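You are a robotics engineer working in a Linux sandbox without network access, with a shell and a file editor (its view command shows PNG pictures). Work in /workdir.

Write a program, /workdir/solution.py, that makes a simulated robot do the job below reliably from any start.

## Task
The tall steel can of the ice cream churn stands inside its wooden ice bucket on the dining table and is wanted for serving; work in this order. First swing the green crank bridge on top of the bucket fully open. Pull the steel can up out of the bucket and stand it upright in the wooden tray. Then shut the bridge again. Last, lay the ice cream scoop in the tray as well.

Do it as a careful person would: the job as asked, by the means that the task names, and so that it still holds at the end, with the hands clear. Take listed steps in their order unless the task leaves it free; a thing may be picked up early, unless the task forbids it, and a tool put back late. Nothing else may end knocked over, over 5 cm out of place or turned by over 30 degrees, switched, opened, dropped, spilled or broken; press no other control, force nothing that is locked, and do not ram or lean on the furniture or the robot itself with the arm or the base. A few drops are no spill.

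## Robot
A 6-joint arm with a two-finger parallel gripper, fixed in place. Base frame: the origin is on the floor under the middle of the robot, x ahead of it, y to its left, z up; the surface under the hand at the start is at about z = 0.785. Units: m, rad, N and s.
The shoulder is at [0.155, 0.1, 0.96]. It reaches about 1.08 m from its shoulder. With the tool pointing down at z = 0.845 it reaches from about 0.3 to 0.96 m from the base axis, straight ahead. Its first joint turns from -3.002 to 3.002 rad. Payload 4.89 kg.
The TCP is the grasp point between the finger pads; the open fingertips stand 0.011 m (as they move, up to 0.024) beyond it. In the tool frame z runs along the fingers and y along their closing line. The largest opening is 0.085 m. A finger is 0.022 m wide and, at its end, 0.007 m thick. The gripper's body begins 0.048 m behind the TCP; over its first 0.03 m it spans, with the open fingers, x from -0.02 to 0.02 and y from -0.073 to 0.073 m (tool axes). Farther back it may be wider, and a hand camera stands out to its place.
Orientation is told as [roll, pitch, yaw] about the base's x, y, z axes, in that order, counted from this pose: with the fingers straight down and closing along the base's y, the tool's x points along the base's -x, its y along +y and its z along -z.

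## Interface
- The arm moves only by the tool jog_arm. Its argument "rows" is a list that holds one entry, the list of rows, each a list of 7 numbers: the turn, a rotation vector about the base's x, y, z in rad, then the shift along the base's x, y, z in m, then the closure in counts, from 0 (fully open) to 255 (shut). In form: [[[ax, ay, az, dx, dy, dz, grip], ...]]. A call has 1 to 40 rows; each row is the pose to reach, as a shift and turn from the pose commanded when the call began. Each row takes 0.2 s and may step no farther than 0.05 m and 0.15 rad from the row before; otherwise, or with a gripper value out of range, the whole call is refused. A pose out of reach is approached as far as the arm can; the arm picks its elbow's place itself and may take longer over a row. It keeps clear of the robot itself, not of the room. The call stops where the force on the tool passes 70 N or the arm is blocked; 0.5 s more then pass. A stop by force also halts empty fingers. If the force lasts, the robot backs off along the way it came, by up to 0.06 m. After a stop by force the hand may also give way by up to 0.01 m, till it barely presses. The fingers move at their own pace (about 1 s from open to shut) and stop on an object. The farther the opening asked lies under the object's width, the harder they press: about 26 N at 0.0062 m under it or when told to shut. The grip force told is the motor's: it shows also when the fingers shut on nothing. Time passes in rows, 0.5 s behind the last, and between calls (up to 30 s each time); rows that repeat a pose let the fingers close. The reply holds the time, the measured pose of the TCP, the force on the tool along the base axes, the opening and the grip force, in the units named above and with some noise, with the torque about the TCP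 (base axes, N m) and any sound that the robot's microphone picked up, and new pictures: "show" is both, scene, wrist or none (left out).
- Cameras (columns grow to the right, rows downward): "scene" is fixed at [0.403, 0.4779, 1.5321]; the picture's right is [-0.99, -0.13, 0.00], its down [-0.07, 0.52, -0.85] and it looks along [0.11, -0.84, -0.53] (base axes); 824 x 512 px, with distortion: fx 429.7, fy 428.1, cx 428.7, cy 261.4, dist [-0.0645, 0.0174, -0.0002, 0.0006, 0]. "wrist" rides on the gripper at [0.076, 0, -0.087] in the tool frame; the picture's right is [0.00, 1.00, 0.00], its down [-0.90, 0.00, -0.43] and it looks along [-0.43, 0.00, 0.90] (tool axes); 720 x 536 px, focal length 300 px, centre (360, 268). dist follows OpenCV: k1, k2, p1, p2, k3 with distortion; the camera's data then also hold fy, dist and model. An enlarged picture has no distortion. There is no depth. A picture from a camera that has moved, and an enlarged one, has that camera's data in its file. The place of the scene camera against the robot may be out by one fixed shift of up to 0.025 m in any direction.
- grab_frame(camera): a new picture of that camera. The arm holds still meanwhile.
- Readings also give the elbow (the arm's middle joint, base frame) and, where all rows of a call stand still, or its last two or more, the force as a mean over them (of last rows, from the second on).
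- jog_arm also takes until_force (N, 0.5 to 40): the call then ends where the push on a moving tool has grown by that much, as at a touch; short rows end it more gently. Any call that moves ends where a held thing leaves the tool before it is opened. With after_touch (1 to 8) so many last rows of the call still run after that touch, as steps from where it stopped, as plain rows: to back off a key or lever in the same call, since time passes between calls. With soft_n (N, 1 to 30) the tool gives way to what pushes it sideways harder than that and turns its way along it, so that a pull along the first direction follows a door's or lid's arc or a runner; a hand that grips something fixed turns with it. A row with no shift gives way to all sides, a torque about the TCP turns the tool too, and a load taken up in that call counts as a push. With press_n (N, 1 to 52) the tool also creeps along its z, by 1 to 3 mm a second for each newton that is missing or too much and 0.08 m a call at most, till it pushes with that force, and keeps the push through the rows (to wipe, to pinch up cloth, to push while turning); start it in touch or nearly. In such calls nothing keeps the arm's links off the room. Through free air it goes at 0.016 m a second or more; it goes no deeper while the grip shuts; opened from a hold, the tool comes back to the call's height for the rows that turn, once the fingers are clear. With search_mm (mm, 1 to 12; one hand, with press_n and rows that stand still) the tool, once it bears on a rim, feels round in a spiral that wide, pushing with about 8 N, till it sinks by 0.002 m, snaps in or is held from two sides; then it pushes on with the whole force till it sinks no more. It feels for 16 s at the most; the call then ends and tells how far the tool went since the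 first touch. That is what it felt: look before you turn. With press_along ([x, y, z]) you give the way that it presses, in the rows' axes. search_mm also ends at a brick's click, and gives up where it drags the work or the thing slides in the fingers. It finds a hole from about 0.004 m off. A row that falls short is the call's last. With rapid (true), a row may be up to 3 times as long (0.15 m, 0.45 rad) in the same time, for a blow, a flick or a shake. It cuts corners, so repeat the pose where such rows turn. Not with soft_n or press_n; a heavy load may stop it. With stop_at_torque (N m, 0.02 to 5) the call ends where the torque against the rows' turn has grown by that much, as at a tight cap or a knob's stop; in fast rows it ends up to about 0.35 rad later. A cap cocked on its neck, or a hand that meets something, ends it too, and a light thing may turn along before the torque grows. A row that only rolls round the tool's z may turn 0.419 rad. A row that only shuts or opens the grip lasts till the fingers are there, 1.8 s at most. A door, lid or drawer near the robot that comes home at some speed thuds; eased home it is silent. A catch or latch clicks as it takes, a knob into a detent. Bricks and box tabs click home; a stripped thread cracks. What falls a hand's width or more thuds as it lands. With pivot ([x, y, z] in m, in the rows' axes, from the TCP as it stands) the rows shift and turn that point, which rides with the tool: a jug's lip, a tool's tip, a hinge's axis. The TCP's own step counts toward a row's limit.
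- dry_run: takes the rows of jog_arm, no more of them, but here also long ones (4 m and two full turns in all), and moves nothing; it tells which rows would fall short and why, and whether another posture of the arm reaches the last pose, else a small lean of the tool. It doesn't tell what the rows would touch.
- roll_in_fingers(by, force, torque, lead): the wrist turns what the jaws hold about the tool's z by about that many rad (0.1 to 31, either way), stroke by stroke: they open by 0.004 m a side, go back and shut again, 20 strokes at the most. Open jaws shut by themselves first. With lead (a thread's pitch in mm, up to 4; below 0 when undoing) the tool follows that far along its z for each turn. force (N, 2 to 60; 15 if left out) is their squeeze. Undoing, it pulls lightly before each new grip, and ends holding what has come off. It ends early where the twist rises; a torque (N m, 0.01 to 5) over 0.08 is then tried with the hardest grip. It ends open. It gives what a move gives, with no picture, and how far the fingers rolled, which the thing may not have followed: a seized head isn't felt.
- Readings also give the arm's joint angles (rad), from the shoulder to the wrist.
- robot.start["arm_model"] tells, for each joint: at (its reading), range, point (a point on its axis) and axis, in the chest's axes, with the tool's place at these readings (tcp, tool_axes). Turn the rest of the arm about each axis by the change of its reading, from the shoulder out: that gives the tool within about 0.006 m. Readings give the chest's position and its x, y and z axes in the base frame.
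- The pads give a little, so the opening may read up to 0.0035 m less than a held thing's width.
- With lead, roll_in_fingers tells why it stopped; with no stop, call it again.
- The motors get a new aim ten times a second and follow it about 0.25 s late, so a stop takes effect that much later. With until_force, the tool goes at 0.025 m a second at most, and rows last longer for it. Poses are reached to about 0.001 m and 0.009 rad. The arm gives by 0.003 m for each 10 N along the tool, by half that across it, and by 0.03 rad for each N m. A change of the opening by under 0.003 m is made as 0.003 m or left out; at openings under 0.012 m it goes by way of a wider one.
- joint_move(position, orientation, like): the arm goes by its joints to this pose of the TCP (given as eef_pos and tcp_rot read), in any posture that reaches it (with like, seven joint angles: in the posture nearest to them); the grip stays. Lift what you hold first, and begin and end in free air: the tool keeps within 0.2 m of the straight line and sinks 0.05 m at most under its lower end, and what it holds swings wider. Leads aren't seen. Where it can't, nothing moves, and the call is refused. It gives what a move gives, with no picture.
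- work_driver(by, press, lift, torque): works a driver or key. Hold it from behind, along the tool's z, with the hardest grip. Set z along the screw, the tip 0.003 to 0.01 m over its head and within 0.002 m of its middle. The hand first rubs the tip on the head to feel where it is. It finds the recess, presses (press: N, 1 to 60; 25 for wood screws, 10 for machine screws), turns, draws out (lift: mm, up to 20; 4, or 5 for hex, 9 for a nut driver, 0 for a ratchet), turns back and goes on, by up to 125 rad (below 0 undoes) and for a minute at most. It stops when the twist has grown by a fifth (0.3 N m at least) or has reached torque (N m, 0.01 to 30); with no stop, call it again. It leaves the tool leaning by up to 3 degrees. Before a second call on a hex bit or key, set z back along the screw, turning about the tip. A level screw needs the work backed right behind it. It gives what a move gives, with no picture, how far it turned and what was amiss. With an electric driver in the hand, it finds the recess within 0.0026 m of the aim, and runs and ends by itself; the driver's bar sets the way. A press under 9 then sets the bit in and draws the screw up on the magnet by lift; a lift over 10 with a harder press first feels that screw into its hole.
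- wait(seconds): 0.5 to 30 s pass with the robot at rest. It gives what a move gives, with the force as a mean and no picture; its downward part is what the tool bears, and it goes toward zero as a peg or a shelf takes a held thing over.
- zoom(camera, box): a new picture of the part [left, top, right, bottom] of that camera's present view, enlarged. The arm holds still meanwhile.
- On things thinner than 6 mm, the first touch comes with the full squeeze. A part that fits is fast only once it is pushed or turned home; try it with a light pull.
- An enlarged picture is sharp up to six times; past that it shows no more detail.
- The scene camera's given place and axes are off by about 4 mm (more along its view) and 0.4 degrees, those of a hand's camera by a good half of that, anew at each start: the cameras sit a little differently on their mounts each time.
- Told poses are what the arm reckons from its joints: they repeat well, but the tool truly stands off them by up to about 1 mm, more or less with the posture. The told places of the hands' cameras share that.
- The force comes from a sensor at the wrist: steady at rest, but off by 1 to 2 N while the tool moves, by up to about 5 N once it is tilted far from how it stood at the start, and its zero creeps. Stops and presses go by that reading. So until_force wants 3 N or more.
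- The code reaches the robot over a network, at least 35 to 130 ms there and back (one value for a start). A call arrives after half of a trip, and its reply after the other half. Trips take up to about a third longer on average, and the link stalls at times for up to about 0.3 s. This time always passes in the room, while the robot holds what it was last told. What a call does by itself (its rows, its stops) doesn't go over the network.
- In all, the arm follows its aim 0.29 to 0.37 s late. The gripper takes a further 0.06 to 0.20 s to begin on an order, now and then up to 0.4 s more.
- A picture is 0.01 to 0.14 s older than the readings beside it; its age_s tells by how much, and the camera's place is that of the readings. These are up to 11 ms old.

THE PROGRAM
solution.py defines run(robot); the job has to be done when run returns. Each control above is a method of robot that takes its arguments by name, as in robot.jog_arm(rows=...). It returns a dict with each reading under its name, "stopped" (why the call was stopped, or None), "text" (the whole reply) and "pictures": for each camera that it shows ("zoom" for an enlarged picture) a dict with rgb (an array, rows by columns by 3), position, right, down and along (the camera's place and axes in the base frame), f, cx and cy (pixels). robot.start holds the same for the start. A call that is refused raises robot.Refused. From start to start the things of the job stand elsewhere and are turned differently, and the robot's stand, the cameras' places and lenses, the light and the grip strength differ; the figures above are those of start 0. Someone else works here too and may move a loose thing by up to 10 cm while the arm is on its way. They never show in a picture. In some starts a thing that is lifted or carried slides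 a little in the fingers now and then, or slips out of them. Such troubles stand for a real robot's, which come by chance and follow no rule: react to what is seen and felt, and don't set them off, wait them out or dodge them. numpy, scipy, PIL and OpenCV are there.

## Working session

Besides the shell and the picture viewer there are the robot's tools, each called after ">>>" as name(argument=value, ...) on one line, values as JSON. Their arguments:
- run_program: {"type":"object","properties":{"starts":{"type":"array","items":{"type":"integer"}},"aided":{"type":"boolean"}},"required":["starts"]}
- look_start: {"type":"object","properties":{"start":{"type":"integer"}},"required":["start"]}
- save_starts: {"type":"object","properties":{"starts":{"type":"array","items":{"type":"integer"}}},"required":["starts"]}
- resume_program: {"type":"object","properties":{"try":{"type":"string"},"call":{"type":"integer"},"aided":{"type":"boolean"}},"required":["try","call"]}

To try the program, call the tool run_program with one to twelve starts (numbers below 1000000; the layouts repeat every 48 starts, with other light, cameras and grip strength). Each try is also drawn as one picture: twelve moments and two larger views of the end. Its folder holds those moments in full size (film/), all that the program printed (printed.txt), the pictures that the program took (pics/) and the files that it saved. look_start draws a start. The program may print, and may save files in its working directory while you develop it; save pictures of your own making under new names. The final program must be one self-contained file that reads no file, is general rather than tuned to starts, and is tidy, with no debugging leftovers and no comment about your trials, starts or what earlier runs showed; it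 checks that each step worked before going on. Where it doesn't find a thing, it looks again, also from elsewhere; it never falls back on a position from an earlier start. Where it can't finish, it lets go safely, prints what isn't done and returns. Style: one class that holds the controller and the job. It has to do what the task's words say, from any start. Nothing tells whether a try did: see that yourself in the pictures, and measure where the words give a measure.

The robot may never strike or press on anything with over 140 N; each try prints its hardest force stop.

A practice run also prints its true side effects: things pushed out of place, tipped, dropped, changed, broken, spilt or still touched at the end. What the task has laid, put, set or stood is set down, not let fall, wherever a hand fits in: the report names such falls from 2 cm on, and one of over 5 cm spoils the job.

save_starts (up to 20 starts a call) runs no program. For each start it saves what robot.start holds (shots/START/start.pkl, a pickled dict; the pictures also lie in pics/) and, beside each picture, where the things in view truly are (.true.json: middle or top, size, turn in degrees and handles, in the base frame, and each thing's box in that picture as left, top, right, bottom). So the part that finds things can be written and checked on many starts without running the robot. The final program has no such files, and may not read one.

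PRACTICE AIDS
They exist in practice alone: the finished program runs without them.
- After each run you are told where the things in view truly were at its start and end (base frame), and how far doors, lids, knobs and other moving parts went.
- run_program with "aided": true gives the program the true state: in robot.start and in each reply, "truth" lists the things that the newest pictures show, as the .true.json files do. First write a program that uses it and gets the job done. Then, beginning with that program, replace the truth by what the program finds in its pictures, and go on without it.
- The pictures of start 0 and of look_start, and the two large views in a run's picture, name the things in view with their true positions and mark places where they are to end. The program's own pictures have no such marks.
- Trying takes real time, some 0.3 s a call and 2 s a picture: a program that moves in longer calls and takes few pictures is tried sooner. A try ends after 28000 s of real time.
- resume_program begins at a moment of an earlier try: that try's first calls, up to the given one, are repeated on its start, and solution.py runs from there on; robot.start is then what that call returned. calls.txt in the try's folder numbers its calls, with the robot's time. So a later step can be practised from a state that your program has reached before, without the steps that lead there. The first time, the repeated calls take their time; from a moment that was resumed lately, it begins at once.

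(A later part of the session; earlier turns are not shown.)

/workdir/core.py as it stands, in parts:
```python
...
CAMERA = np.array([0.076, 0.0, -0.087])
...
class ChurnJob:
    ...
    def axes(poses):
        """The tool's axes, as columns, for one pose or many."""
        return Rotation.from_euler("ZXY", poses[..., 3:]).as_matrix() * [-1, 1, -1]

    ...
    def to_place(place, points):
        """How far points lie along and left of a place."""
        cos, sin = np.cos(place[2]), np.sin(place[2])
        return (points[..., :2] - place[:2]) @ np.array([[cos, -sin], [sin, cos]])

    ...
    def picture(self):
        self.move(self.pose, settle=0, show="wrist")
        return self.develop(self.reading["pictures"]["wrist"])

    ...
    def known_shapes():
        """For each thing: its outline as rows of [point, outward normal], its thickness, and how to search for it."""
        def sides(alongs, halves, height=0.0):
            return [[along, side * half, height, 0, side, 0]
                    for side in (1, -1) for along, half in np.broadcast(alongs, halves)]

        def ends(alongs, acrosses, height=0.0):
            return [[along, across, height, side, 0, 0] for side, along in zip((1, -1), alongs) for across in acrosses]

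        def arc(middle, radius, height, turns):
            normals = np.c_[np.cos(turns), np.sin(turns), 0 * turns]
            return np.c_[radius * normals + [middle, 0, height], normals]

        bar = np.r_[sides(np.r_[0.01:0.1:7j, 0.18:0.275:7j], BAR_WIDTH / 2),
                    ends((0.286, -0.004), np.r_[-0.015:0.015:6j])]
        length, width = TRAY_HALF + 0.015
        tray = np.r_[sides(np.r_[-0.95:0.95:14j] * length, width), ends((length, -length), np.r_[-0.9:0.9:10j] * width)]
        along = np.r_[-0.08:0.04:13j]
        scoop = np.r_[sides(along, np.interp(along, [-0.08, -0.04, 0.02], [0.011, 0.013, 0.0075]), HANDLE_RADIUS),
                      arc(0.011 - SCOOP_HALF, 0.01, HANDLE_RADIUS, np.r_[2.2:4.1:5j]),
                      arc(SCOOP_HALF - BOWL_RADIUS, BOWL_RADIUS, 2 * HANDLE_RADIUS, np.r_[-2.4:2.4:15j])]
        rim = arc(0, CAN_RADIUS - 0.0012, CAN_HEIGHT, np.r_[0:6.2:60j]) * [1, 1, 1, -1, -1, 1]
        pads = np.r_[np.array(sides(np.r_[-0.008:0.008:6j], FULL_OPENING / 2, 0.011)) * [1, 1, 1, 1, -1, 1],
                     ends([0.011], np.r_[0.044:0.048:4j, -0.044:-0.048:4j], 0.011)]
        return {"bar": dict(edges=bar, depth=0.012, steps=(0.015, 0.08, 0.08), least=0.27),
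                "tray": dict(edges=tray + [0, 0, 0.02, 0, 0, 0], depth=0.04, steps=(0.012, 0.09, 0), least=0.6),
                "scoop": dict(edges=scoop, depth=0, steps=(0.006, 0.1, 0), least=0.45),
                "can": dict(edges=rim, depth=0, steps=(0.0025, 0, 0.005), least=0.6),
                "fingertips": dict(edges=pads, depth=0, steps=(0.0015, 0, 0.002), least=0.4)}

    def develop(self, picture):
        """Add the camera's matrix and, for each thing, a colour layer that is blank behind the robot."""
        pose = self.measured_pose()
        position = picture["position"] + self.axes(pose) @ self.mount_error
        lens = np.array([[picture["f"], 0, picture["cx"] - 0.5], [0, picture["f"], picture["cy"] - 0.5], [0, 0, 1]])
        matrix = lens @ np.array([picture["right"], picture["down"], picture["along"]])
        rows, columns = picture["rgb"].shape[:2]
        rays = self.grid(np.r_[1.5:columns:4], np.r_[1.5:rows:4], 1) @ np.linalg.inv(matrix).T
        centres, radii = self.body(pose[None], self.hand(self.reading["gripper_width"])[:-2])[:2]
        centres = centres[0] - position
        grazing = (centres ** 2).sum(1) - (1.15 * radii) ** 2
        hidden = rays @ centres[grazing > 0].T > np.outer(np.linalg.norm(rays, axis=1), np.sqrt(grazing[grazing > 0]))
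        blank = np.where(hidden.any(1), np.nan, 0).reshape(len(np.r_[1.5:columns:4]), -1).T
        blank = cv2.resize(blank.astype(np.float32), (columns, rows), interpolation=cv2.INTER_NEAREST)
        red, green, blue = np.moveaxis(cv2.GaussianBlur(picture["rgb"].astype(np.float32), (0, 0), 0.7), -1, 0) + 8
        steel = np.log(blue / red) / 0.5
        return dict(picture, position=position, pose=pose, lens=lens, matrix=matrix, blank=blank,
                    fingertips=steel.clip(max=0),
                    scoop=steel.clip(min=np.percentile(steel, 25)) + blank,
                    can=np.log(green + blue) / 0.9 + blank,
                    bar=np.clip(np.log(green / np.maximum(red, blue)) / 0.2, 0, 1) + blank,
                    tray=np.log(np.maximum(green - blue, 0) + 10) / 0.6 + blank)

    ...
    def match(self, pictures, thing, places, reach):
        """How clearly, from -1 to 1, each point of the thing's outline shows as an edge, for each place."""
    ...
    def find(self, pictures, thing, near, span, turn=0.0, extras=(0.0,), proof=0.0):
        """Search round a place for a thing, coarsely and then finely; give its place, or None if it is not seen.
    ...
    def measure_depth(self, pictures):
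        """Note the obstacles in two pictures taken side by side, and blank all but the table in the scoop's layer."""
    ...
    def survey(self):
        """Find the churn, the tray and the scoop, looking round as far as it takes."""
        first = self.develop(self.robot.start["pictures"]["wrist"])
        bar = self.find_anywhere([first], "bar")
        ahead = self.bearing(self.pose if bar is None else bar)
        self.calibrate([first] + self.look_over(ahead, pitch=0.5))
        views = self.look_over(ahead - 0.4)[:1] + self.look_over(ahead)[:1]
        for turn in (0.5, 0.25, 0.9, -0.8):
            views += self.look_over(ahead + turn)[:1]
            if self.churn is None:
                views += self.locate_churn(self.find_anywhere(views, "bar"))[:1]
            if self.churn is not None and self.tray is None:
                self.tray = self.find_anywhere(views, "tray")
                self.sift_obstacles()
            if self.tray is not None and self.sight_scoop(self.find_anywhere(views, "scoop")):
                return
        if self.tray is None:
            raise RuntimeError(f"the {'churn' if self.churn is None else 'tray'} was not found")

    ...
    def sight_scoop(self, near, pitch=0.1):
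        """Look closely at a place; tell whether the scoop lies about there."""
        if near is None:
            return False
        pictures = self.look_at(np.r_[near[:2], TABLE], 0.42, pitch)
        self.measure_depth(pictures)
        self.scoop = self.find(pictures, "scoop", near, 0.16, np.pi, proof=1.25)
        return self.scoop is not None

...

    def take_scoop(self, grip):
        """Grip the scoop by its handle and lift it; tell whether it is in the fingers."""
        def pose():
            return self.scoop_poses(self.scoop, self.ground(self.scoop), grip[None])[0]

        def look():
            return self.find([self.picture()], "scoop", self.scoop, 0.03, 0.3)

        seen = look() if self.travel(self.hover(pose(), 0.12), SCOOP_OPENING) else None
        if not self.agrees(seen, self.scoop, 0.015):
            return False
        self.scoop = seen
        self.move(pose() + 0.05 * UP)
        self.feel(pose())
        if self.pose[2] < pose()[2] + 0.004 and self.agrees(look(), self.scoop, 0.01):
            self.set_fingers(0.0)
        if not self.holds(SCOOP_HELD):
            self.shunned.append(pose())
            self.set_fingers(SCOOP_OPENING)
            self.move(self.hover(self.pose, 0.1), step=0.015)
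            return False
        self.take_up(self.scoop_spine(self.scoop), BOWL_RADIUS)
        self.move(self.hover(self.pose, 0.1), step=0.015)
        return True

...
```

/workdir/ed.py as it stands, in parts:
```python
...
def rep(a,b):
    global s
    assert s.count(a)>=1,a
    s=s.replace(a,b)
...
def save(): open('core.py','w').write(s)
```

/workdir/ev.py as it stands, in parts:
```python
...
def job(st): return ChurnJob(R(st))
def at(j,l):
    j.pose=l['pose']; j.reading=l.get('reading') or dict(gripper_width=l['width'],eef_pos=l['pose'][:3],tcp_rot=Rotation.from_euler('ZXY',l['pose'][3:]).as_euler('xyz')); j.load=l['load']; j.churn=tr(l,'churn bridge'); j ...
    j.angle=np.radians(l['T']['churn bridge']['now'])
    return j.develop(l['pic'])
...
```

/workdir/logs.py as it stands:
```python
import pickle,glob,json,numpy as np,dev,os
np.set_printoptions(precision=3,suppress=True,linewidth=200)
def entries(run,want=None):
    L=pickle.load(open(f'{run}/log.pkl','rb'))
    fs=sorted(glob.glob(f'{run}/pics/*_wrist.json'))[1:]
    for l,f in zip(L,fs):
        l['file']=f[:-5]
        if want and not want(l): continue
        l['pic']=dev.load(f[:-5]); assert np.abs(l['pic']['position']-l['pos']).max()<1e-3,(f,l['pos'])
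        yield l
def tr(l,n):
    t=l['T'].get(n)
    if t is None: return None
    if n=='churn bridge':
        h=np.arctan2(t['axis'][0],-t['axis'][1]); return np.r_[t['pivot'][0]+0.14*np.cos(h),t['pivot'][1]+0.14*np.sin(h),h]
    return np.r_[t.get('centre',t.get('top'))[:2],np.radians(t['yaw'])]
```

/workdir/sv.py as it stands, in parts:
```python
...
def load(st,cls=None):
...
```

View /workdir/m143.png

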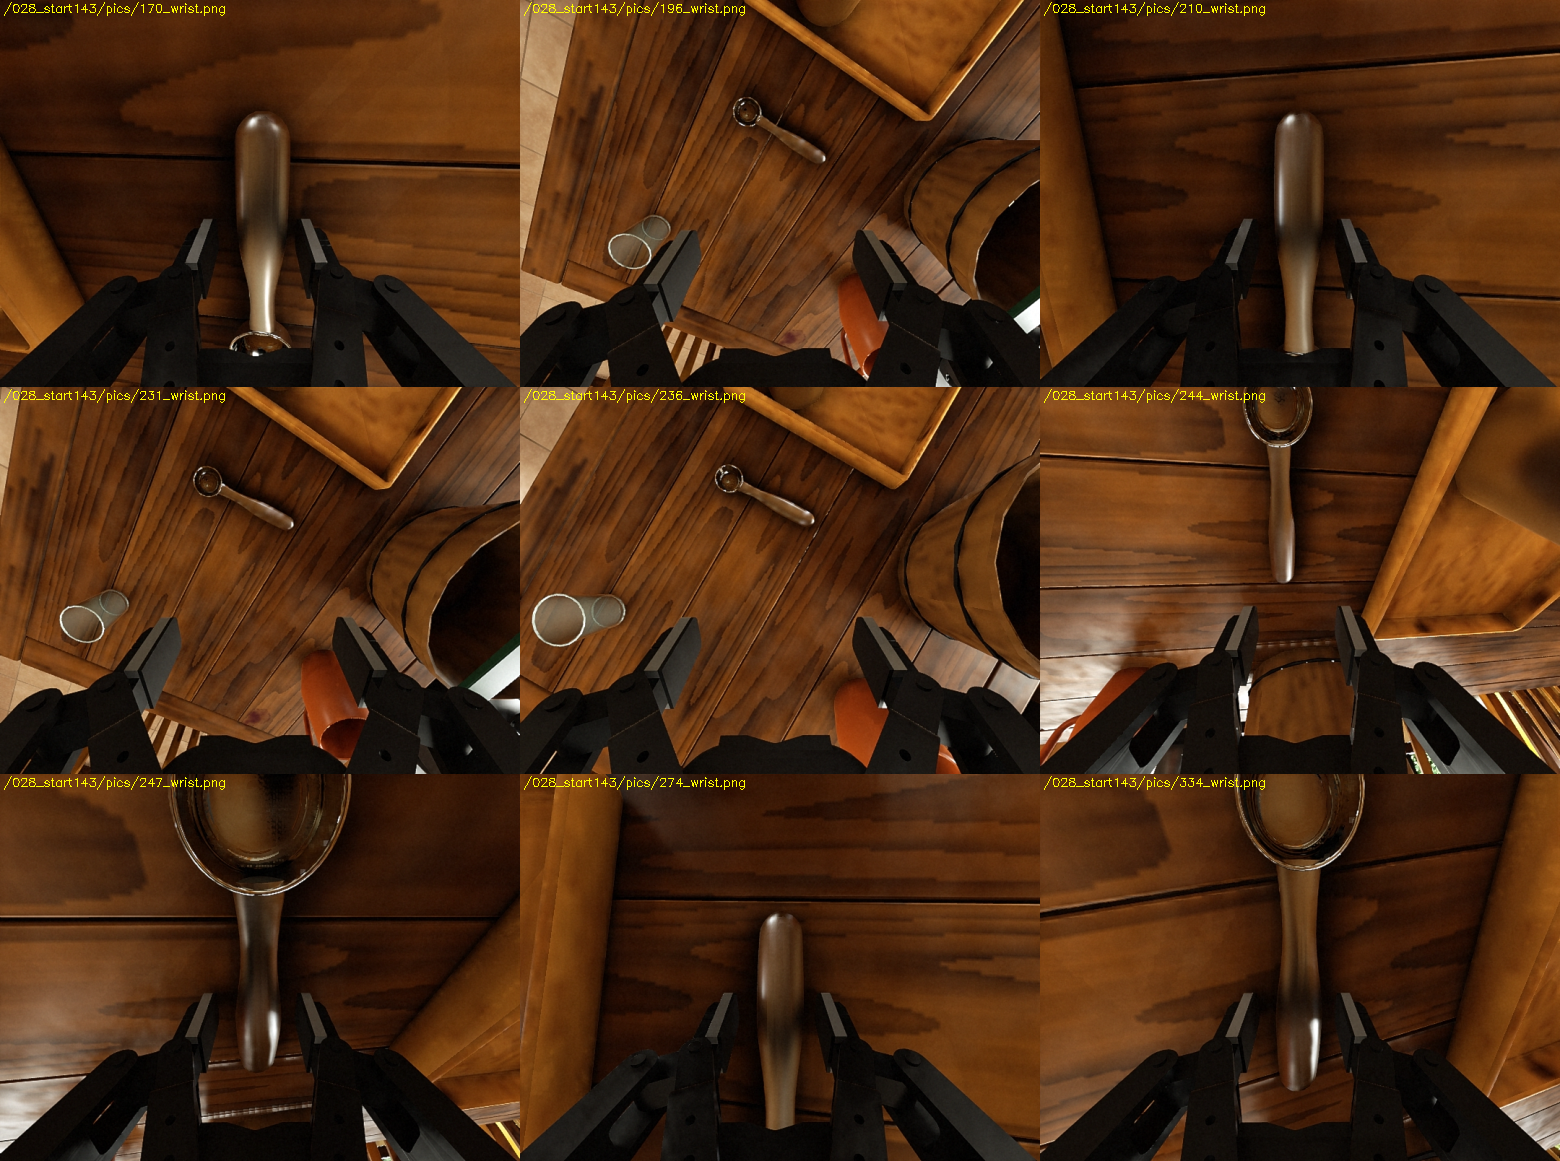

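```bash
cd /workdir && cat t22.py; cat sv.py; cat ed.py; cat all.sh; ls runs | sed 's/_.*//' | uniq -c | tail; df -h /workdir | tail -1
```

```text
from sv import *
for st in map(int,sys.argv[1:]):
    st+=48
    j,G,true=load(st); V=[p for w,p,q in G if w=='look_over'][1:]; C=[p for w,p,q in G if w=='look_at'][:1]; out=[]
    for P in (V[:2],V[:2]+C,V[:3]+C):
        got=j.find_anywhere(P,'scoop'); vis,q,best=j.quality
        ok=np.hypot(*(best[:2]-true[:2]))<0.03
        out.append('%s q%.2f v%.1f %s'%('ok ' if ok else 'BAD',q,vis,'' if ok else j.to_place(j.churn,best).round(2)))
    C=list(G[-1][1:]); j.find(C,'scoop',true,0.16,np.pi); out.append('close %.2f %.2f'%j.quality[:2])
    likely=j.likely
    j.likely=lambda P,t,spots,c: likely(P,t,spots[(np.linalg.norm(spots[:,:2]-true[:2],axis=1)>0.17)],c)
    j.find(C,'scoop',true,0.45,np.pi); out.append('false %.2f %.2f %s'%(*j.quality[:2],j.to_place(j.churn,j.quality[2]).round(2)))
    print(st,' | '.join(out),flush=True)
"""replay of the survey data"""
from ev import *
RUNS={int(r.split('start')[1]):r for r in sorted(glob.glob('runs/02[0-3]_*'))}
def load(st,cls=None):
    j=job(st); E=list(entries(RUNS[st])); T=E[-1]['T']
    groups=[]
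    for a,b in zip(E[::2],E[1::2]):
        assert a['who']==b['who']
        j.mount_error=b['mount']; a['T']=b['T']=T; p=at(j,a); q=at(j,b)
        j.churn=j.tray=None
        j.measure_depth([p,q]); groups.append((a['who'][0],p,q))
    j.churn=tr(E[-1],'churn bridge'); j.tray=tr(E[-1],'wooden tray'); j.sift_obstacles()
    return j,groups,tr(E[-1],'ice cream scoop')
s=open('core.py').read()
def rep(a,b):
    global s
    assert s.count(a)>=1,a
    s=s.replace(a,b)
def section(start,end,new):
    global s
    a=s.index(start); b=s.index(end,a); s=s[:a]+new+s[b:]
def save(): open('core.py','w').write(s)
export OMP_NUM_THREADS=1 OPENBLAS_NUM_THREADS=1
python $1 $(seq 0 2 47) > o1.txt 2>&1 &
python $1 $(seq 1 2 47) > o2.txt 2>&1
wait
cat o1.txt o2.txt | sort -n
      8 019
     12 020
     12 021
     12 022
     12 023
      6 024
     12 025
     12 026
     12 027
     12 028
/dev/vda        252G  4.9G   77G   6% /
```

```bash
cd /workdir && cat ev.py; cat > t31.py <<'E'
"""true / false quality of the scoop's match, for several reaches of the last check"""
from ev import *
import re
R=(0.002,0.003,0.004,0.005,0.006)
def qual(j,P,place):
    out=[]
    for r in R:
        d=j.match(P,'scoop',place[None],r); s=d[np.isfinite(d)]
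        out.append((len(s)/46,s.mean() if len(s) else 0))
    return np.array(out)
rng=np.random.default_rng(1)
for k in map(int,sys.argv[1:]):
    st=96+k; run=glob.glob(f'runs/02[5-8]_start{st}')[0]; res=[]
    j=job(st); j.shapes['scoop']['least']=-1
    E=list(entries(run,lambda l:'sight_scoop' in l['who'] or l['who'][0]=='take_scoop'))
    i=0
    while i<len(E):
        l=E[i]; j.mount_error=l['mount']; j.churn,j.tray=l['churn'],l['tray']
        if l['who'][0]=='take_scoop':
            P=[at(j,l)]; i+=1; kind='hover' if l['pose'][2]>0.88 else 'grip'
            got=j.find(P,'scoop',l['scoop'],0.03,0.3); best=j.quality[2]
            res.append((kind,'true',st,l['time'],np.hypot(*(best-l['scoop'])[:2]),qual(j,P,best)))
            for _ in range(6):
                a=rng.uniform(0,6.28); near=l['scoop']+np.r_[rng.uniform(0.025,0.1)*np.array([np.cos(a),np.sin(a)]),0,0]
                j.find(P,'scoop',near,0.03,0.3); b=j.quality[2]
                res.append((kind,'false',st,l['time'],np.hypot(*(b-near)[:2]),qual(j,P,b),j.to_place(best,b)))
        else:
            P=[at(j,l),at(j,E[i+1])]; i+=2; j.measure_depth(P)
            mid=(l['pose']+E[i-1]['pose'])/2; near=mid[:3]+j.axes(mid)@(CAMERA+0.42*np.array([-0.11,0,0.994]))
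            j.find(P,'scoop',near*[1,1,0],0.16,np.pi); best=j.quality[2]
            res.append(('sight','true',st,l['time'],0,qual(j,P,best)))
            likely=j.likely
            j.likely=lambda P,t,spots,c: likely(P,t,spots[(np.linalg.norm(spots[:,:2]-best[:2],axis=1)>0.17)],c)
            a=rng.uniform(0,6.28)
            j.find(P,'scoop',best+[0.3*np.cos(a),0.3*np.sin(a),0,0],0.5,np.pi); b=j.quality[2]; j.likely=likely
            res.append(('sight','false',st,l['time'],0,qual(j,P,b),j.to_place(best,b)))
    pickle.dump(res,open(f'/tmp/q{st}.pkl','wb')); print(k,len(res),flush=True)
E
time timeout 100 python t31.py 47
```

```text
"""offline checks of the vision on logged pictures"""
import sys,time,pickle,warnings
from logs import *
import core,importlib
from core import *
class R:
    def __init__(s,st): s.start=pickle.load(open(f'shots/{st%48}/start.pkl','rb'))
def job(st): return ChurnJob(R(st))
def at(j,l):
    j.pose=l['pose']; j.reading=l.get('reading') or dict(gripper_width=l['width'],eef_pos=l['pose'][:3],tcp_rot=Rotation.from_euler('ZXY',l['pose'][3:]).as_euler('xyz')); j.load=l['load']; j.churn=tr(l,'churn bridge'); j.tray=tr(l,'wooden tray')
    j.angle=np.radians(l['T']['churn bridge']['now'])
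    return j.develop(l['pic'])
def wrap(a,p=2*np.pi): return (a+p/2)%p-p/2
def err(got,true,p=2*np.pi):
    d=ChurnJob.to_place(true,got)*1000
    return '%5.1f %5.1f %5.1f'%(*d,np.degrees(wrap(got[2]-true[2],p)))
def draw(j,p,thing,place,col=(255,255,0),im=None,k=1):
    if im is None: im=cv2.resize(p['rgb'][...,::-1],None,fx=k,fy=k,interpolation=cv2.INTER_CUBIC); im=(255*(im/255.)**0.7).astype(np.uint8)
    e=j.shapes[thing]['edges']; d=j.shapes[thing]['depth']
    for dz in {-d/2,d/2}:
        P=j.placed(thing,np.r_[place,0][None,:4],e[:,:3]+[0,0,dz])[0]
        for q in dev.proj(p,P): cv2.circle(im,tuple(int(x) for x in (q*k-0.5)*16),16,col,-1,cv2.LINE_AA,4)
    return im
def crop(im,c,h):
    im=np.pad(im,((h,h),(h,h),(0,0))); x,y=np.clip(c,0,np.array(im.shape[1::-1])-2*h).astype(int); return im[y:y+2*h,x:x+2*h]Traceback (most recent call last):
  File "/workdir/t31.py", line 28, in <module>
    P=[at(j,l),at(j,E[i+1])]; i+=2; j.measure_depth(P)
       ~~^^^^^
  File "/workdir/ev.py", line 11, in at
    j.angle=np.radians(l['T']['churn bridge']['now'])
                       ~~~~~~^^^^^^^^^^^^^^^^
KeyError: 'churn bridge'

real	0m0.889s
user	0m0.896s
sys	0m0.094s
```

```bash
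cd /workdir && python - <<'E'
s=open('t31.py').read()
s=s.replace("rng=np.random","""def at(j,l):
    j.pose=l['pose']; j.reading=l['reading']; j.load=l['load']; j.churn=l['churn']; j.tray=l['tray']; j.angle=l['angle']
    return j.develop(l['pic'])
rng=np.random""",1)
s=s.replace("len(s)/46","len(s)/len(j.shapes['scoop']['edges'])")
open('t31.py','w').write(s)
E
time bash all.sh t31.py | tail -50 | tr '\n' ';'
```

```text
0 20;1 20;2 36;3 20;4 20;5 20;6 36;7 20;8 20;9 20;10 52;11 20;12 52;13 20;14 20;15 20;16 29;17 20;18 20;19 20;20 20;21 36;22 36;23 36;24 29;25 20;26 20;27 20;28 20;29 20;30 20;31 20;32 20;33 20;34 36;35 20;36 20;37 20;38 36;39 20;40 20;41 20;42 20;43 20;44 20;45 20;46 20;47 104;
real	2m16.969s
user	4m25.401s
sys	0m2.058s
```

```bash
cd /workdir && cat > t32.py <<'E'
import pickle,glob,numpy as np
np.set_printoptions(precision=2,suppress=True,linewidth=220)
A=sum((pickle.load(open(f,'rb')) for f in sorted(glob.glob('/tmp/q1*.pkl')+glob.glob('/tmp/q9*.pkl'))),[])
for kind,tol in (('hover',0.015),('grip',0.01),('sight',9)):
    T=[a for a in A if a[0]==kind and a[1]=='true' and a[4]<tol]
    F=[a for a in A if a[0]==kind and a[1]=='false']
    G=[a for a in F if a[4]<tol and a[5][0,0]>0.25]
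    print(kind,len(T),len(F),len(G))
    f=(lambda a:a[5][:,1]*a[5][:,0]/2) if kind=='sight' else (lambda a:a[5][:,1])
    for a in sorted(T,key=lambda a:f(a)[0])[:9]: print('  true ',a[2],round(a[3]),'d%.3f'%a[4],'vis%.2f'%a[5][0,0],f(a))
    print('  median',np.median([f(a) for a in T],axis=0))
    for a in sorted(G,key=lambda a:-f(a)[2])[:9]: print('  false',a[2],round(a[3]),'d%.3f'%a[4],'vis%.2f'%a[5][0,0],f(a),a[6])
    print('  moved',[(a[2],round(a[3]),round(a[4],3),round(a[5][0,1],2)) for a in A if a[0]==kind and a[1]=='true' and a[4]>=tol])
E
python t32.py
```

```text
hover 66 396 29
  true  98 278 d0.003 vis1.00 [0.62 0.57 0.48 0.5  0.53]
  true  96 308 d0.001 vis0.93 [0.65 0.63 0.54 0.51 0.48]
  true  129 326 d0.003 vis0.98 [0.67 0.66 0.65 0.68 0.7 ]
  true  143 409 d0.002 vis0.85 [0.7  0.67 0.6  0.57 0.53]
  true  108 414 d0.002 vis0.57 [0.71 0.68 0.58 0.5  0.54]
  true  143 281 d0.006 vis0.87 [0.73 0.55 0.42 0.46 0.53]
  true  120 311 d0.002 vis0.80 [0.74 0.68 0.52 0.38 0.31]
  true  143 457 d0.006 vis0.89 [0.76 0.6  0.47 0.47 0.47]
  true  143 561 d0.001 vis1.00 [0.76 0.58 0.44 0.45 0.46]
  median [0.87 0.85 0.78 0.77 0.77]
  false 114 272 d0.011 vis1.00 [0.4  0.45 0.48 0.52 0.58] [-0.04 -0.01]
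  false 120 264 d0.008 vis0.39 [0.44 0.5  0.46 0.4  0.4 ] [-0.    0.09]
  false 143 561 d0.008 vis0.54 [0.45 0.41 0.46 0.41 0.26] [ 0.1  -0.02]
  false 135 266 d0.007 vis0.83 [0.47 0.48 0.44 0.42 0.43] [0.1 0. ]
  false 117 372 d0.014 vis0.89 [0.37 0.4  0.43 0.46 0.45] [-0.08  0.01]
  false 109 348 d0.010 vis0.87 [0.35 0.37 0.38 0.38 0.38] [-0.09 -0.  ]
  false 120 264 d0.013 vis0.63 [0.46 0.45 0.37 0.3  0.2 ] [-0.05 -0.07]
  false 138 269 d0.010 vis0.76 [0.38 0.36 0.33 0.22 0.27] [0.07 0.  ]
  false 132 272 d0.009 vis0.89 [0.32 0.28 0.3  0.41 0.42] [-0.08  0.01]
  moved []
grip 60 384 15
  true  143 415 d0.004 vis0.74 [0.4  0.48 0.6  0.49 0.49]
  true  143 463 d0.003 vis0.52 [0.42 0.35 0.3  0.38 0.5 ]
  true  113 284 d0.005 vis0.70 [0.51 0.45 0.44 0.38 0.43]
  true  143 567 d0.009 vis0.72 [0.52 0.57 0.48 0.48 0.49]
  true  118 297 d0.004 vis0.76 [0.57 0.52 0.58 0.62 0.82]
  true  97 282 d0.001 vis0.74 [0.57 0.68 0.63 0.52 0.46]
  true  98 336 d0.001 vis0.74 [0.58 0.65 0.63 0.6  0.58]
  true  143 287 d0.005 vis0.63 [0.59 0.52 0.51 0.54 0.59]
  true  143 349 d0.004 vis0.63 [0.59 0.52 0.46 0.53 0.59]
  median [0.82 0.75 0.75 0.75 0.79]
  false 141 288 d0.010 vis0.50 [0.54 0.7  0.7  0.68 0.59] [ 0.03 -0.  ]
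  false 118 297 d0.006 vis0.48 [0.6  0.55 0.68 0.71 0.7 ] [ 0.06 -0.01]
  false 106 459 d0.004 vis0.35 [0.6  0.56 0.6  0.78 0.76] [ 0.07 -0.01]
  false 134 358 d0.008 vis0.30 [0.48 0.47 0.5  0.44 0.35] [ 0.09 -0.  ]
  false 102 322 d0.003 vis0.30 [0.49 0.47 0.45 0.33 0.39] [-0.09  0.  ]
  false 143 463 d0.003 vis0.50 [0.17 0.24 0.34 0.3  0.27] [-0.01  0.09]
  false 126 288 d0.002 vis0.52 [0.17 0.19 0.19 0.11 0.1 ] [-0.03 -0.06]
  false 123 318 d0.009 vis0.46 [0.16 0.15 0.16 0.11 0.13] [-0.08  0.06]
  false 127 306 d0.005 vis0.78 [0.12 0.14 0.15 0.15 0.2 ] [0.   0.08]
  moved [(102, 270, np.float64(0.01), np.float64(0.54)), (119, 310, np.float64(0.044), np.float64(0.28)), (130, 267, np.float64(0.012), np.float64(0.59)), (98, 284, np.float64(0.016), np.float64(0.59))]
sight 164 164 164
  true  143 323 d0.000 vis2.00 [0.62 0.62 0.54 0.46 0.44]
  true  143 441 d0.000 vis2.00 [0.67 0.66 0.57 0.5  0.48]
  true  120 294 d0.000 vis2.00 [0.67 0.67 0.58 0.48 0.44]
  true  143 490 d0.000 vis2.00 [0.69 0.69 0.61 0.52 0.49]
  true  143 382 d0.000 vis2.00 [0.71 0.7  0.6  0.5  0.47]
  true  143 542 d0.000 vis2.00 [0.71 0.7  0.61 0.47 0.41]
  true  137 262 d0.000 vis2.00 [0.75 0.75 0.66 0.53 0.44]
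  true  114 264 d0.000 vis2.00 [0.76 0.76 0.69 0.6  0.57]
  true  143 331 d0.000 vis2.00 [0.76 0.77 0.67 0.56 0.51]
  median [0.93 0.92 0.89 0.86 0.84]
  false 113 263 d0.000 vis2.00 [0.57 0.57 0.59 0.64 0.68] [-0.03  0.29]
  false 96 39 d0.000 vis1.87 [0.57 0.57 0.58 0.62 0.64] [-0.28  0.19]
  false 114 335 d0.000 vis2.00 [0.47 0.47 0.52 0.57 0.61] [-0.17 -0.02]
  false 118 334 d0.000 vis1.76 [0.52 0.52 0.52 0.57 0.6 ] [-0.1   0.35]
  false 114 264 d0.000 vis2.00 [0.48 0.48 0.52 0.55 0.55] [ 0.06 -0.22]
  false 97 40 d0.000 vis1.59 [0.51 0.51 0.51 0.53 0.56] [0.33 0.09]
  false 116 39 d0.000 vis1.35 [0.5 0.5 0.5 0.5 0.5] [-0.47 -0.55]
  false 143 441 d0.000 vis2.00 [0.48 0.48 0.5  0.53 0.56] [-0.22 -0.26]
  false 97 332 d0.000 vis1.67 [0.47 0.47 0.49 0.5  0.52] [-0.19 -0.1 ]
  moved []
```

```bash
cd /workdir && python - <<'E'
import cv2,numpy as np
ims=[]
for f in ['runs/028_start143/pics/196_wrist.png','runs/028_start143/pics/247_wrist.png','runs/028_start143/pics/274_wrist.png']:
    im=cv2.imread(f); b,g,r=np.moveaxis(cv2.GaussianBlur(im.astype(np.float32),(0,0),0.7),-1,0)
    row=[im]
    for L in (np.log((b+8)/(r+8)),np.log((b+4)/(r+16)),np.log((b+6)/(r+40))):
        L=L/0.5; lo=np.percentile(L,25); row.append(cv2.cvtColor(np.clip((L-lo)*90+30,0,255).astype(np.uint8),cv2.COLOR_GRAY2BGR))
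    ims.append(np.hstack([cv2.resize(x[:440,130:570],(400,400),interpolation=cv2.INTER_AREA) for x in row]))
cv2.imwrite('lay.png',np.vstack(ims))
E
```

```text
(no output)
```

View /workdir/lay.png

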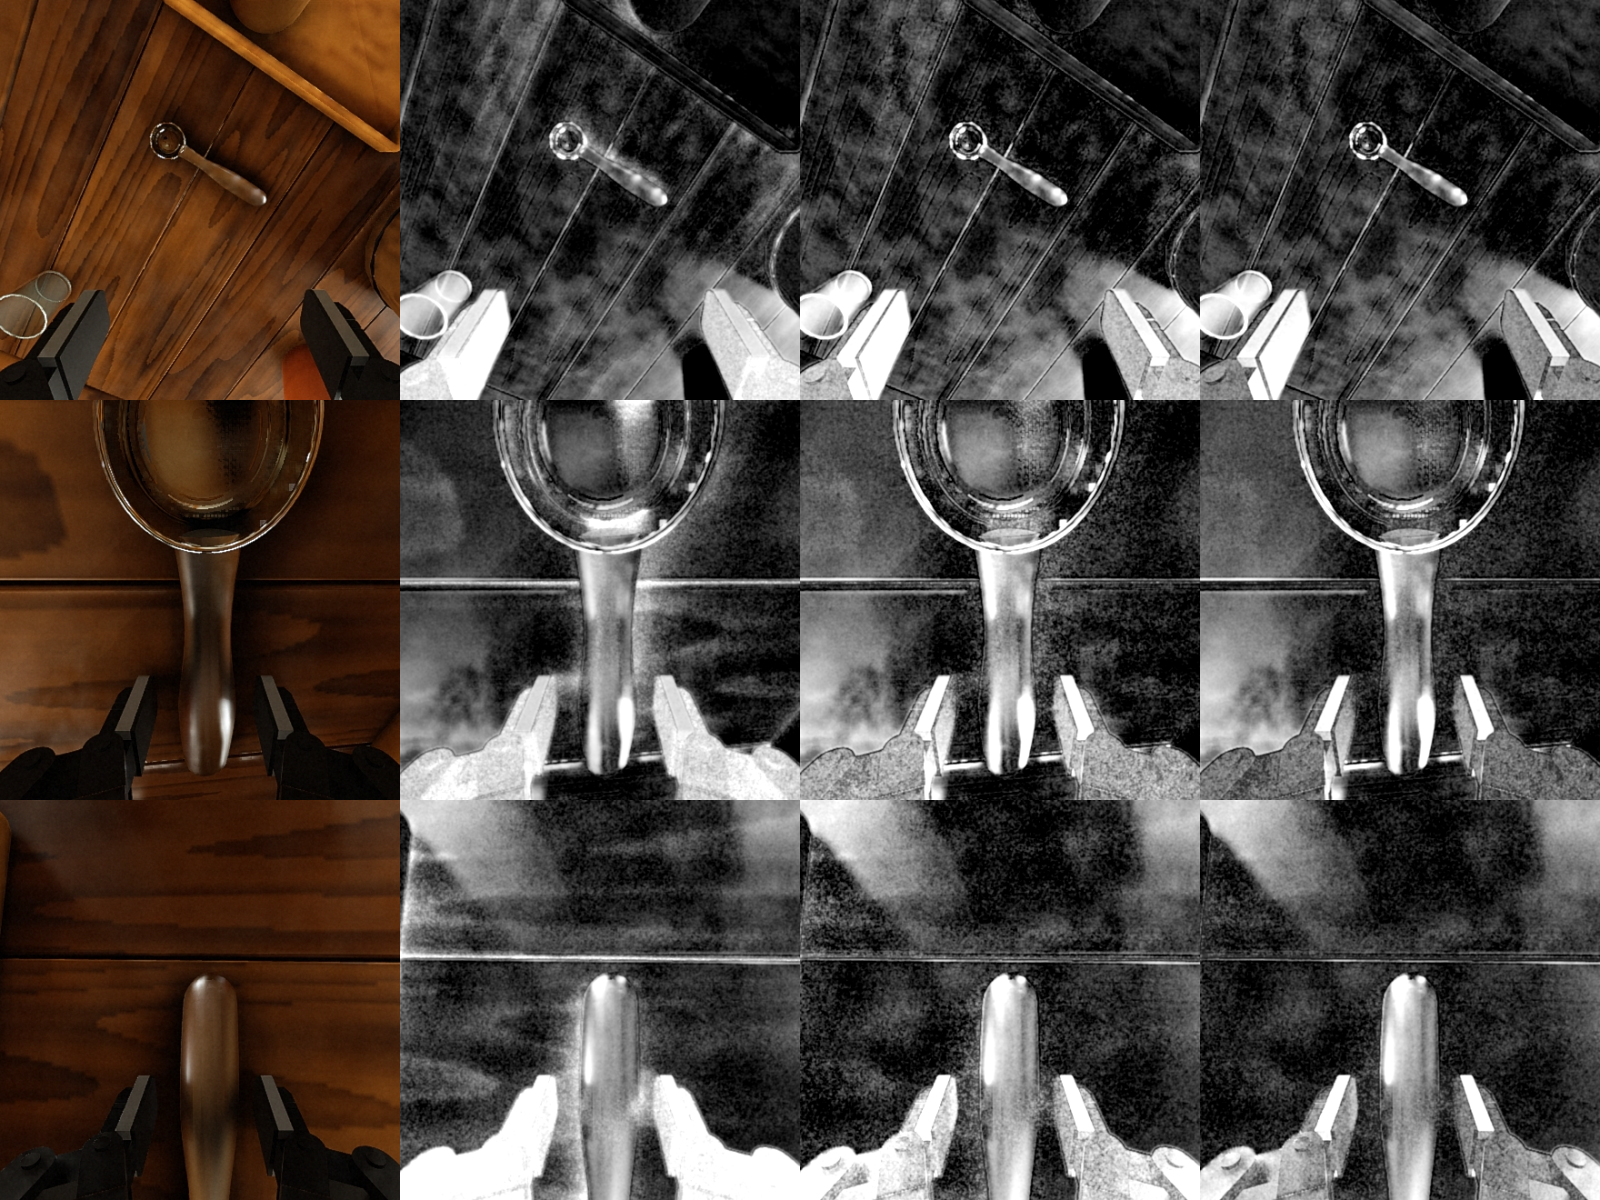

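```bash
cd /workdir && cp core.py core_v5.py && python - <<'E'
s=open('t31.py').read()
s=s.replace("    return j.develop(l['pic'])","""    p=j.develop(l['pic'])
    red, green, blue = np.moveaxis(cv2.GaussianBlur(p["rgb"].astype(np.float32), (0, 0), 0.7), -1, 0)
    a,b,c=map(float,os.environ['V'].split(','))
    steel=np.log((blue+a)/(red+b))/c
    p['scoop']=steel.clip(min=np.percentile(steel, 25)) + p['blank']
    return p""")
s=s.replace("f'/tmp/q{st}.pkl'","f'/tmp/q{os.environ[\"V\"]}_{st}.pkl'")
open('t33.py','w').write(s)
s=open('t32.py').read()
s=s.replace("sorted(glob.glob('/tmp/q1*.pkl')+glob.glob('/tmp/q9*.pkl'))","sorted(glob.glob('/tmp/q%s_*.pkl'%sys.argv[1]))").replace('import pickle','import sys,pickle').replace('[:9]','[:4]').replace('-f(a)[2]','-f(a)[0]')
open('t34.py','w').write(s)
E
for V in 6,40,0.5 8,30,0.5 8,60,0.5; do export V; bash all.sh t33.py >/dev/null; echo "== $V"; python t34.py $V; done
```

```text
== 6,40,0.5
hover 66 396 35
  true  98 278 d0.002 vis1.00 [0.66 0.62 0.59 0.65 0.66]
  true  129 326 d0.001 vis0.98 [0.73 0.75 0.68 0.65 0.6 ]
  true  96 308 d0.000 vis0.96 [0.77 0.73 0.56 0.49 0.5 ]
  true  118 354 d0.001 vis0.96 [0.81 0.82 0.83 0.73 0.64]
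  median [0.93 0.89 0.84 0.79 0.79]
  false 138 269 d0.013 vis0.78 [0.49 0.53 0.51 0.5  0.53] [0.06 0.  ]
  false 135 266 d0.003 vis0.72 [0.46 0.5  0.51 0.55 0.56] [0.1  0.01]
  false 143 343 d0.008 vis0.63 [0.4  0.38 0.35 0.41 0.44] [0.11 0.  ]
  false 117 372 d0.014 vis0.89 [0.34 0.34 0.37 0.38 0.38] [-0.08  0.01]
  moved []
grip 61 384 15
  true  130 267 d0.009 vis0.89 [0.58 0.75 0.74 0.77 0.77]
  true  97 282 d0.001 vis0.74 [0.66 0.76 0.78 0.78 0.75]
  true  143 567 d0.002 vis0.74 [0.69 0.79 0.83 0.82 0.74]
  true  127 306 d0.003 vis0.83 [0.7  0.76 0.75 0.8  0.78]
  median [0.94 0.93 0.94 0.94 0.93]
  false 102 322 d0.003 vis0.30 [0.43 0.41 0.42 0.35 0.38] [-0.09  0.  ]
  false 130 267 d0.007 vis0.52 [0.26 0.31 0.3  0.28 0.35] [-0.09  0.01]
  false 143 463 d0.003 vis0.50 [0.21 0.11 0.27 0.25 0.26] [-0.01  0.09]
  false 123 318 d0.002 vis0.50 [0.15 0.15 0.16 0.2  0.18] [-0.08  0.06]
  moved [(119, 310, np.float64(0.026), np.float64(0.13)), (119, 359, np.float64(0.01), np.float64(0.75)), (98, 284, np.float64(0.016), np.float64(0.7))]
sight 164 164 164
  true  123 365 d0.000 vis2.00 [0.81 0.81 0.79 0.75 0.73]
  true  131 414 d0.000 vis2.00 [0.81 0.81 0.75 0.69 0.67]
  true  98 315 d0.000 vis2.00 [0.83 0.83 0.75 0.62 0.58]
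  true  143 441 d0.000 vis2.00 [0.85 0.84 0.73 0.64 0.67]
  median [0.94 0.93 0.86 0.8  0.77]
  false 98 41 d0.000 vis2.00 [0.55 0.55 0.55 0.58 0.59] [-0.34  0.24]
  false 116 39 d0.000 vis1.33 [0.52 0.52 0.52 0.52 0.52] [-0.48 -0.56]
  false 112 50 d0.000 vis2.00 [0.51 0.51 0.51 0.58 0.6 ] [-0.37  0.04]
  false 129 317 d0.000 vis2.00 [0.5  0.5  0.5  0.53 0.59] [-0.01 -0.45]
  moved []
== 8,30,0.5
hover 66 396 32
  true  98 278 d0.002 vis1.00 [0.65 0.61 0.58 0.62 0.64]
  true  129 326 d0.003 vis0.98 [0.72 0.67 0.59 0.55 0.54]
  true  96 308 d0.000 vis0.96 [0.73 0.69 0.54 0.48 0.48]
  true  118 354 d0.003 vis0.98 [0.79 0.71 0.6  0.62 0.72]
  median [0.91 0.88 0.81 0.79 0.79]
  false 135 266 d0.007 vis0.83 [0.48 0.46 0.42 0.41 0.42] [0.1 0. ]
  false 114 272 d0.011 vis1.00 [0.4  0.42 0.44 0.47 0.52] [-0.04 -0.01]
  false 143 343 d0.008 vis0.63 [0.37 0.37 0.3  0.34 0.37] [0.11 0.  ]
  false 109 348 d0.010 vis0.87 [0.35 0.35 0.35 0.36 0.38] [-0.09 -0.  ]
  moved []
grip 60 384 12
  true  143 567 d0.002 vis0.76 [0.61 0.69 0.7  0.72 0.65]
  true  97 282 d0.001 vis0.74 [0.64 0.74 0.76 0.73 0.7 ]
  true  143 415 d0.002 vis0.72 [0.67 0.64 0.69 0.72 0.57]
  true  127 306 d0.003 vis0.83 [0.7  0.76 0.76 0.79 0.78]
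  median [0.89 0.9  0.9  0.89 0.9 ]
  false 106 459 d0.005 vis0.37 [0.65 0.65 0.65 0.61 0.58] [ 0.07 -0.01]
  false 134 358 d0.009 vis0.30 [0.46 0.46 0.53 0.57 0.59] [ 0.08 -0.  ]
  false 102 322 d0.003 vis0.30 [0.46 0.43 0.44 0.36 0.4 ] [-0.09  0.  ]
  false 130 267 d0.007 vis0.52 [0.26 0.34 0.31 0.29 0.34] [-0.09  0.01]
  moved [(119, 310, np.float64(0.026), np.float64(0.13)), (119, 359, np.float64(0.01), np.float64(0.75)), (130, 267, np.float64(0.012), np.float64(0.63)), (98, 284, np.float64(0.015), np.float64(0.67))]
sight 164 164 164
  true  131 414 d0.000 vis2.00 [0.82 0.82 0.77 0.72 0.7 ]
  true  123 365 d0.000 vis2.00 [0.83 0.82 0.81 0.78 0.75]
  true  143 441 d0.000 vis2.00 [0.83 0.82 0.71 0.63 0.64]
  true  143 490 d0.000 vis2.00 [0.83 0.82 0.71 0.66 0.62]
  median [0.93 0.93 0.87 0.82 0.8 ]
  false 116 39 d0.000 vis1.33 [0.51 0.51 0.51 0.51 0.51] [-0.48 -0.56]
  false 98 41 d0.000 vis2.00 [0.5  0.5  0.5  0.54 0.55] [-0.34  0.24]
  false 129 317 d0.000 vis2.00 [0.49 0.49 0.49 0.52 0.59] [-0.01 -0.45]
  false 106 41 d0.000 vis1.00 [0.48 0.48 0.48 0.49 0.49] [-0.05  0.34]
  moved []
== 8,60,0.5
hover 66 396 32
  true  98 278 d0.002 vis1.00 [0.66 0.62 0.59 0.64 0.66]
  true  129 326 d0.003 vis0.98 [0.74 0.67 0.55 0.5  0.5 ]
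  true  96 308 d0.000 vis0.96 [0.78 0.74 0.57 0.5  0.51]
  true  118 354 d0.001 vis0.96 [0.79 0.82 0.83 0.72 0.64]
  median [0.92 0.89 0.84 0.78 0.77]
  false 135 266 d0.003 vis0.72 [0.45 0.49 0.51 0.54 0.55] [0.1  0.01]
  false 143 343 d0.008 vis0.63 [0.4  0.39 0.36 0.42 0.44] [0.11 0.  ]
  false 130 308 d0.013 vis0.43 [ 0.37  0.27  0.27  0.15 -0.01] [-0.08 -0.05]
  false 109 348 d0.010 vis0.87 [0.34 0.36 0.35 0.35 0.37] [-0.09 -0.  ]
  moved []
grip 61 384 18
  true  130 267 d0.006 vis0.91 [0.58 0.64 0.71 0.8  0.83]
  true  143 415 d0.002 vis0.74 [0.66 0.69 0.56 0.52 0.52]
  true  97 282 d0.001 vis0.74 [0.67 0.76 0.79 0.78 0.76]
  true  143 567 d0.002 vis0.74 [0.68 0.76 0.82 0.79 0.72]
  median [0.93 0.93 0.93 0.93 0.94]
  false 134 358 d0.009 vis0.30 [0.45 0.44 0.53 0.56 0.62] [ 0.08 -0.  ]
  false 102 322 d0.003 vis0.30 [0.44 0.42 0.41 0.35 0.38] [-0.09  0.  ]
  false 135 272 d0.005 vis0.57 [0.4  0.35 0.38 0.39 0.51] [-0.08  0.  ]
  false 130 267 d0.007 vis0.52 [0.27 0.3  0.3  0.29 0.35] [-0.09  0.01]
  moved [(119, 310, np.float64(0.026), np.float64(0.13)), (119, 359, np.float64(0.01), np.float64(0.74)), (98, 284, np.float64(0.015), np.float64(0.7))]
sight 164 164 163
  true  123 365 d0.000 vis2.00 [0.79 0.79 0.77 0.72 0.7 ]
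  true  131 414 d0.000 vis2.00 [0.8  0.79 0.73 0.67 0.65]
  true  98 315 d0.000 vis2.00 [0.83 0.83 0.79 0.72 0.66]
  true  143 441 d0.000 vis2.00 [0.83 0.83 0.71 0.63 0.66]
  median [0.93 0.93 0.86 0.78 0.76]
  false 98 41 d0.000 vis2.00 [0.54 0.54 0.54 0.57 0.59] [-0.34  0.24]
  false 116 39 d0.000 vis1.35 [0.52 0.52 0.52 0.52 0.52] [-0.48 -0.55]
  false 112 50 d0.000 vis2.00 [0.5  0.5  0.5  0.57 0.59] [-0.37  0.04]
  false 106 41 d0.000 vis1.00 [0.49 0.49 0.49 0.49 0.49] [-0.05  0.34]
  moved []
```

```bash
cd /workdir && diff core.py core_v5.py && python - <<'E'
from ed import *
import ed
rep('''        red, green, blue = np.moveaxis(cv2.GaussianBlur(picture["rgb"].astype(np.float32), (0, 0), 0.7), -1, 0) + 8
        steel = np.log(blue / red) / 0.5
''','''        red, green, blue = np.moveaxis(cv2.GaussianBlur(picture["rgb"].astype(np.float32), (0, 0), 0.7), -1, 0) + 8
        steel = np.log((blue - 2) / (red + 32)) / 0.5  # The offsets keep shadows from looking grey.
''')
rep('fingertips=steel.clip(max=0),','fingertips=np.log(blue / red).clip(max=0) / 0.5,')
rep('steps=(0.006, 0.1, 0), least=0.45','steps=(0.006, 0.1, 0), least=0.5')
rep('proof=1.25','proof=1.3')
save()
E
diff core.py core_v5.py; sed -i '/likely=j.likely/,/false %.2f/d' t22.py; bash all.sh t22.py
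```

```text
360c360
<                 "scoop": dict(edges=scoop, depth=0, steps=(0.006, 0.1, 0), least=0.5),
---
>                 "scoop": dict(edges=scoop, depth=0, steps=(0.006, 0.1, 0), least=0.45),
379c379
<         steel = np.log((blue - 2) / (red + 32)) / 0.5  # The offsets keep shadows from looking grey.
---
>         steel = np.log(blue / red) / 0.5
381c381
<                     fingertips=np.log(blue / red).clip(max=0) / 0.5,
---
>                     fingertips=steel.clip(max=0),
583c583
<         self.scoop = self.find(pictures, "scoop", near, 0.16, np.pi, proof=1.3)
---
>         self.scoop = self.find(pictures, "scoop", near, 0.16, np.pi, proof=1.25)
48 ok  q0.68 v2.0  | ok  q0.67 v3.0  | ok  q0.66 v4.0  | close 2.00 0.84
49 ok  q0.91 v2.0  | ok  q0.91 v2.0  | ok  q0.90 v3.0  | close 2.00 0.97
50 ok  q0.90 v2.0  | ok  q0.86 v2.9  | ok  q0.84 v3.9  | close 2.00 0.91
51 ok  q0.77 v2.0  | ok  q0.79 v2.3  | ok  q0.81 v3.2  | close 2.00 0.94
52 ok  q0.69 v2.0  | ok  q0.69 v2.0  | ok  q0.70 v3.0  | close 2.00 0.86
53 ok  q0.82 v2.0  | ok  q0.84 v2.8  | ok  q0.86 v3.8  | close 2.00 0.94
54 ok  q0.91 v2.0  | ok  q0.92 v3.0  | ok  q0.92 v4.0  | close 2.00 0.98
55 ok  q0.89 v2.0  | ok  q0.89 v2.6  | ok  q0.84 v3.2  | close 2.00 0.96
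56 ok  q0.90 v2.0  | ok  q0.90 v2.0  | ok  q0.90 v3.0  | close 2.00 0.93
57 ok  q0.92 v2.0  | ok  q0.90 v3.0  | ok  q0.89 v4.0  | close 2.00 0.95
58 ok  q0.82 v2.0  | ok  q0.82 v2.0  | ok  q0.82 v3.0  | close 2.00 0.95
59 BAD q0.89 v1.3 [-0.14 -0.8 ] | ok  q0.79 v2.5  | ok  q0.76 v3.5  | close 2.00 0.94
60 ok  q0.89 v2.0  | ok  q0.89 v2.7  | ok  q0.87 v3.6  | close 2.00 0.97
61 ok  q0.87 v2.0  | ok  q0.87 v2.0  | ok  q0.85 v3.0  | close 2.00 0.96
62 ok  q0.90 v2.0  | ok  q0.89 v3.0  | ok  q0.88 v4.0  | close 2.00 0.87
63 ok  q0.95 v2.0  | ok  q0.95 v2.2  | ok  q0.95 v3.2  | close 2.00 0.96
64 ok  q0.90 v2.0  | ok  q0.91 v2.4  | ok  q0.92 v3.1  | close 2.00 0.96
65 ok  q0.80 v2.0  | ok  q0.81 v2.3  | ok  q0.81 v3.3  | close 2.00 0.95
66 ok  q0.81 v2.0  | ok  q0.75 v2.6  | ok  q0.75 v3.6  | close 2.00 0.96
67 ok  q0.85 v2.0  | ok  q0.85 v2.0  | ok  q0.83 v2.9  | close 2.00 0.93
68 ok  q0.82 v2.0  | ok  q0.82 v2.1  | ok  q0.85 v3.1  | close 2.00 0.94
69 ok  q0.90 v2.0  | ok  q0.90 v2.1  | ok  q0.91 v3.1  | close 2.00 0.94
70 ok  q0.93 v2.0  | ok  q0.90 v2.4  | ok  q0.90 v2.4  | close 2.00 0.96
71 ok  q0.91 v2.0  | ok  q0.93 v2.4  | ok  q0.90 v3.4  | close 2.00 0.96
72 ok  q0.93 v1.7  | ok  q0.90 v2.4  | ok  q0.89 v3.4  | close 2.00 0.94
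73 ok  q0.84 v1.8  | ok  q0.84 v2.0  | ok  q0.80 v2.8  | close 2.00 0.97
74 ok  q0.88 v2.0  | ok  q0.87 v2.3  | ok  q0.86 v3.3  | close 2.00 0.97
75 ok  q0.86 v2.0  | ok  q0.81 v2.5  | ok  q0.81 v3.5  | close 2.00 0.93
76 ok  q0.94 v2.0  | ok  q0.94 v2.0  | ok  q0.95 v3.0  | close 2.00 0.96
77 ok  q0.78 v2.0  | ok  q0.81 v2.4  | ok  q0.81 v3.4  | close 2.00 0.76
78 ok  q0.89 v2.0  | ok  q0.88 v2.8  | ok  q0.88 v3.3  | close 2.00 0.94
79 ok  q0.92 v2.0  | ok  q0.92 v3.0  | ok  q0.91 v4.0  | close 2.00 0.96
80 ok  q0.88 v1.9  | ok  q0.87 v2.9  | ok  q0.87 v3.8  | close 2.00 0.94
81 ok  q0.89 v2.0  | ok  q0.87 v2.7  | ok  q0.89 v3.7  | close 2.00 0.92
82 BAD q0.69 v2.0 [-0.26 -0.55] | ok  q0.72 v2.1  | ok  q0.73 v2.3  | close 2.00 0.97
83 ok  q0.83 v2.0  | ok  q0.86 v2.7  | ok  q0.86 v3.4  | close 2.00 0.92
84 ok  q0.91 v1.9  | ok  q0.89 v2.9  | ok  q0.89 v3.8  | close 2.00 0.96
85 ok  q0.89 v2.0  | ok  q0.89 v2.0  | ok  q0.85 v2.9  | close 2.00 0.95
86 ok  q0.84 v2.0  | ok  q0.84 v2.0  | ok  q0.85 v3.0  | close 2.00 0.96
87 ok  q0.87 v2.0  | ok  q0.86 v3.0  | ok  q0.86 v4.0  | close 2.00 0.95
88 ok  q0.96 v1.4  | ok  q0.90 v2.3  | ok  q0.91 v2.6  | close 2.00 0.93
89 BAD q0.72 v2.0 [-0.26 -0.55] | ok  q0.83 v2.3  | ok  q0.78 v2.7  | close 2.00 0.93
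90 ok  q0.87 v2.0  | ok  q0.88 v3.0  | ok  q0.88 v4.0  | close 1.89 0.94
91 ok  q0.92 v2.0  | ok  q0.94 v2.5  | ok  q0.93 v3.5  | close 2.00 0.96
92 ok  q0.91 v2.0  | ok  q0.89 v2.5  | ok  q0.90 v3.5  | close 2.00 0.97
93 ok  q0.87 v2.0  | ok  q0.82 v2.7  | ok  q0.85 v3.6  | close 2.00 0.89
94 ok  q0.95 v2.0  | ok  q0.94 v2.9  | ok  q0.94 v3.9  | close 2.00 0.97
95 ok  q0.82 v2.0  | ok  q0.82 v2.0  | ok  q0.85 v3.0  | close 2.00 0.94
```

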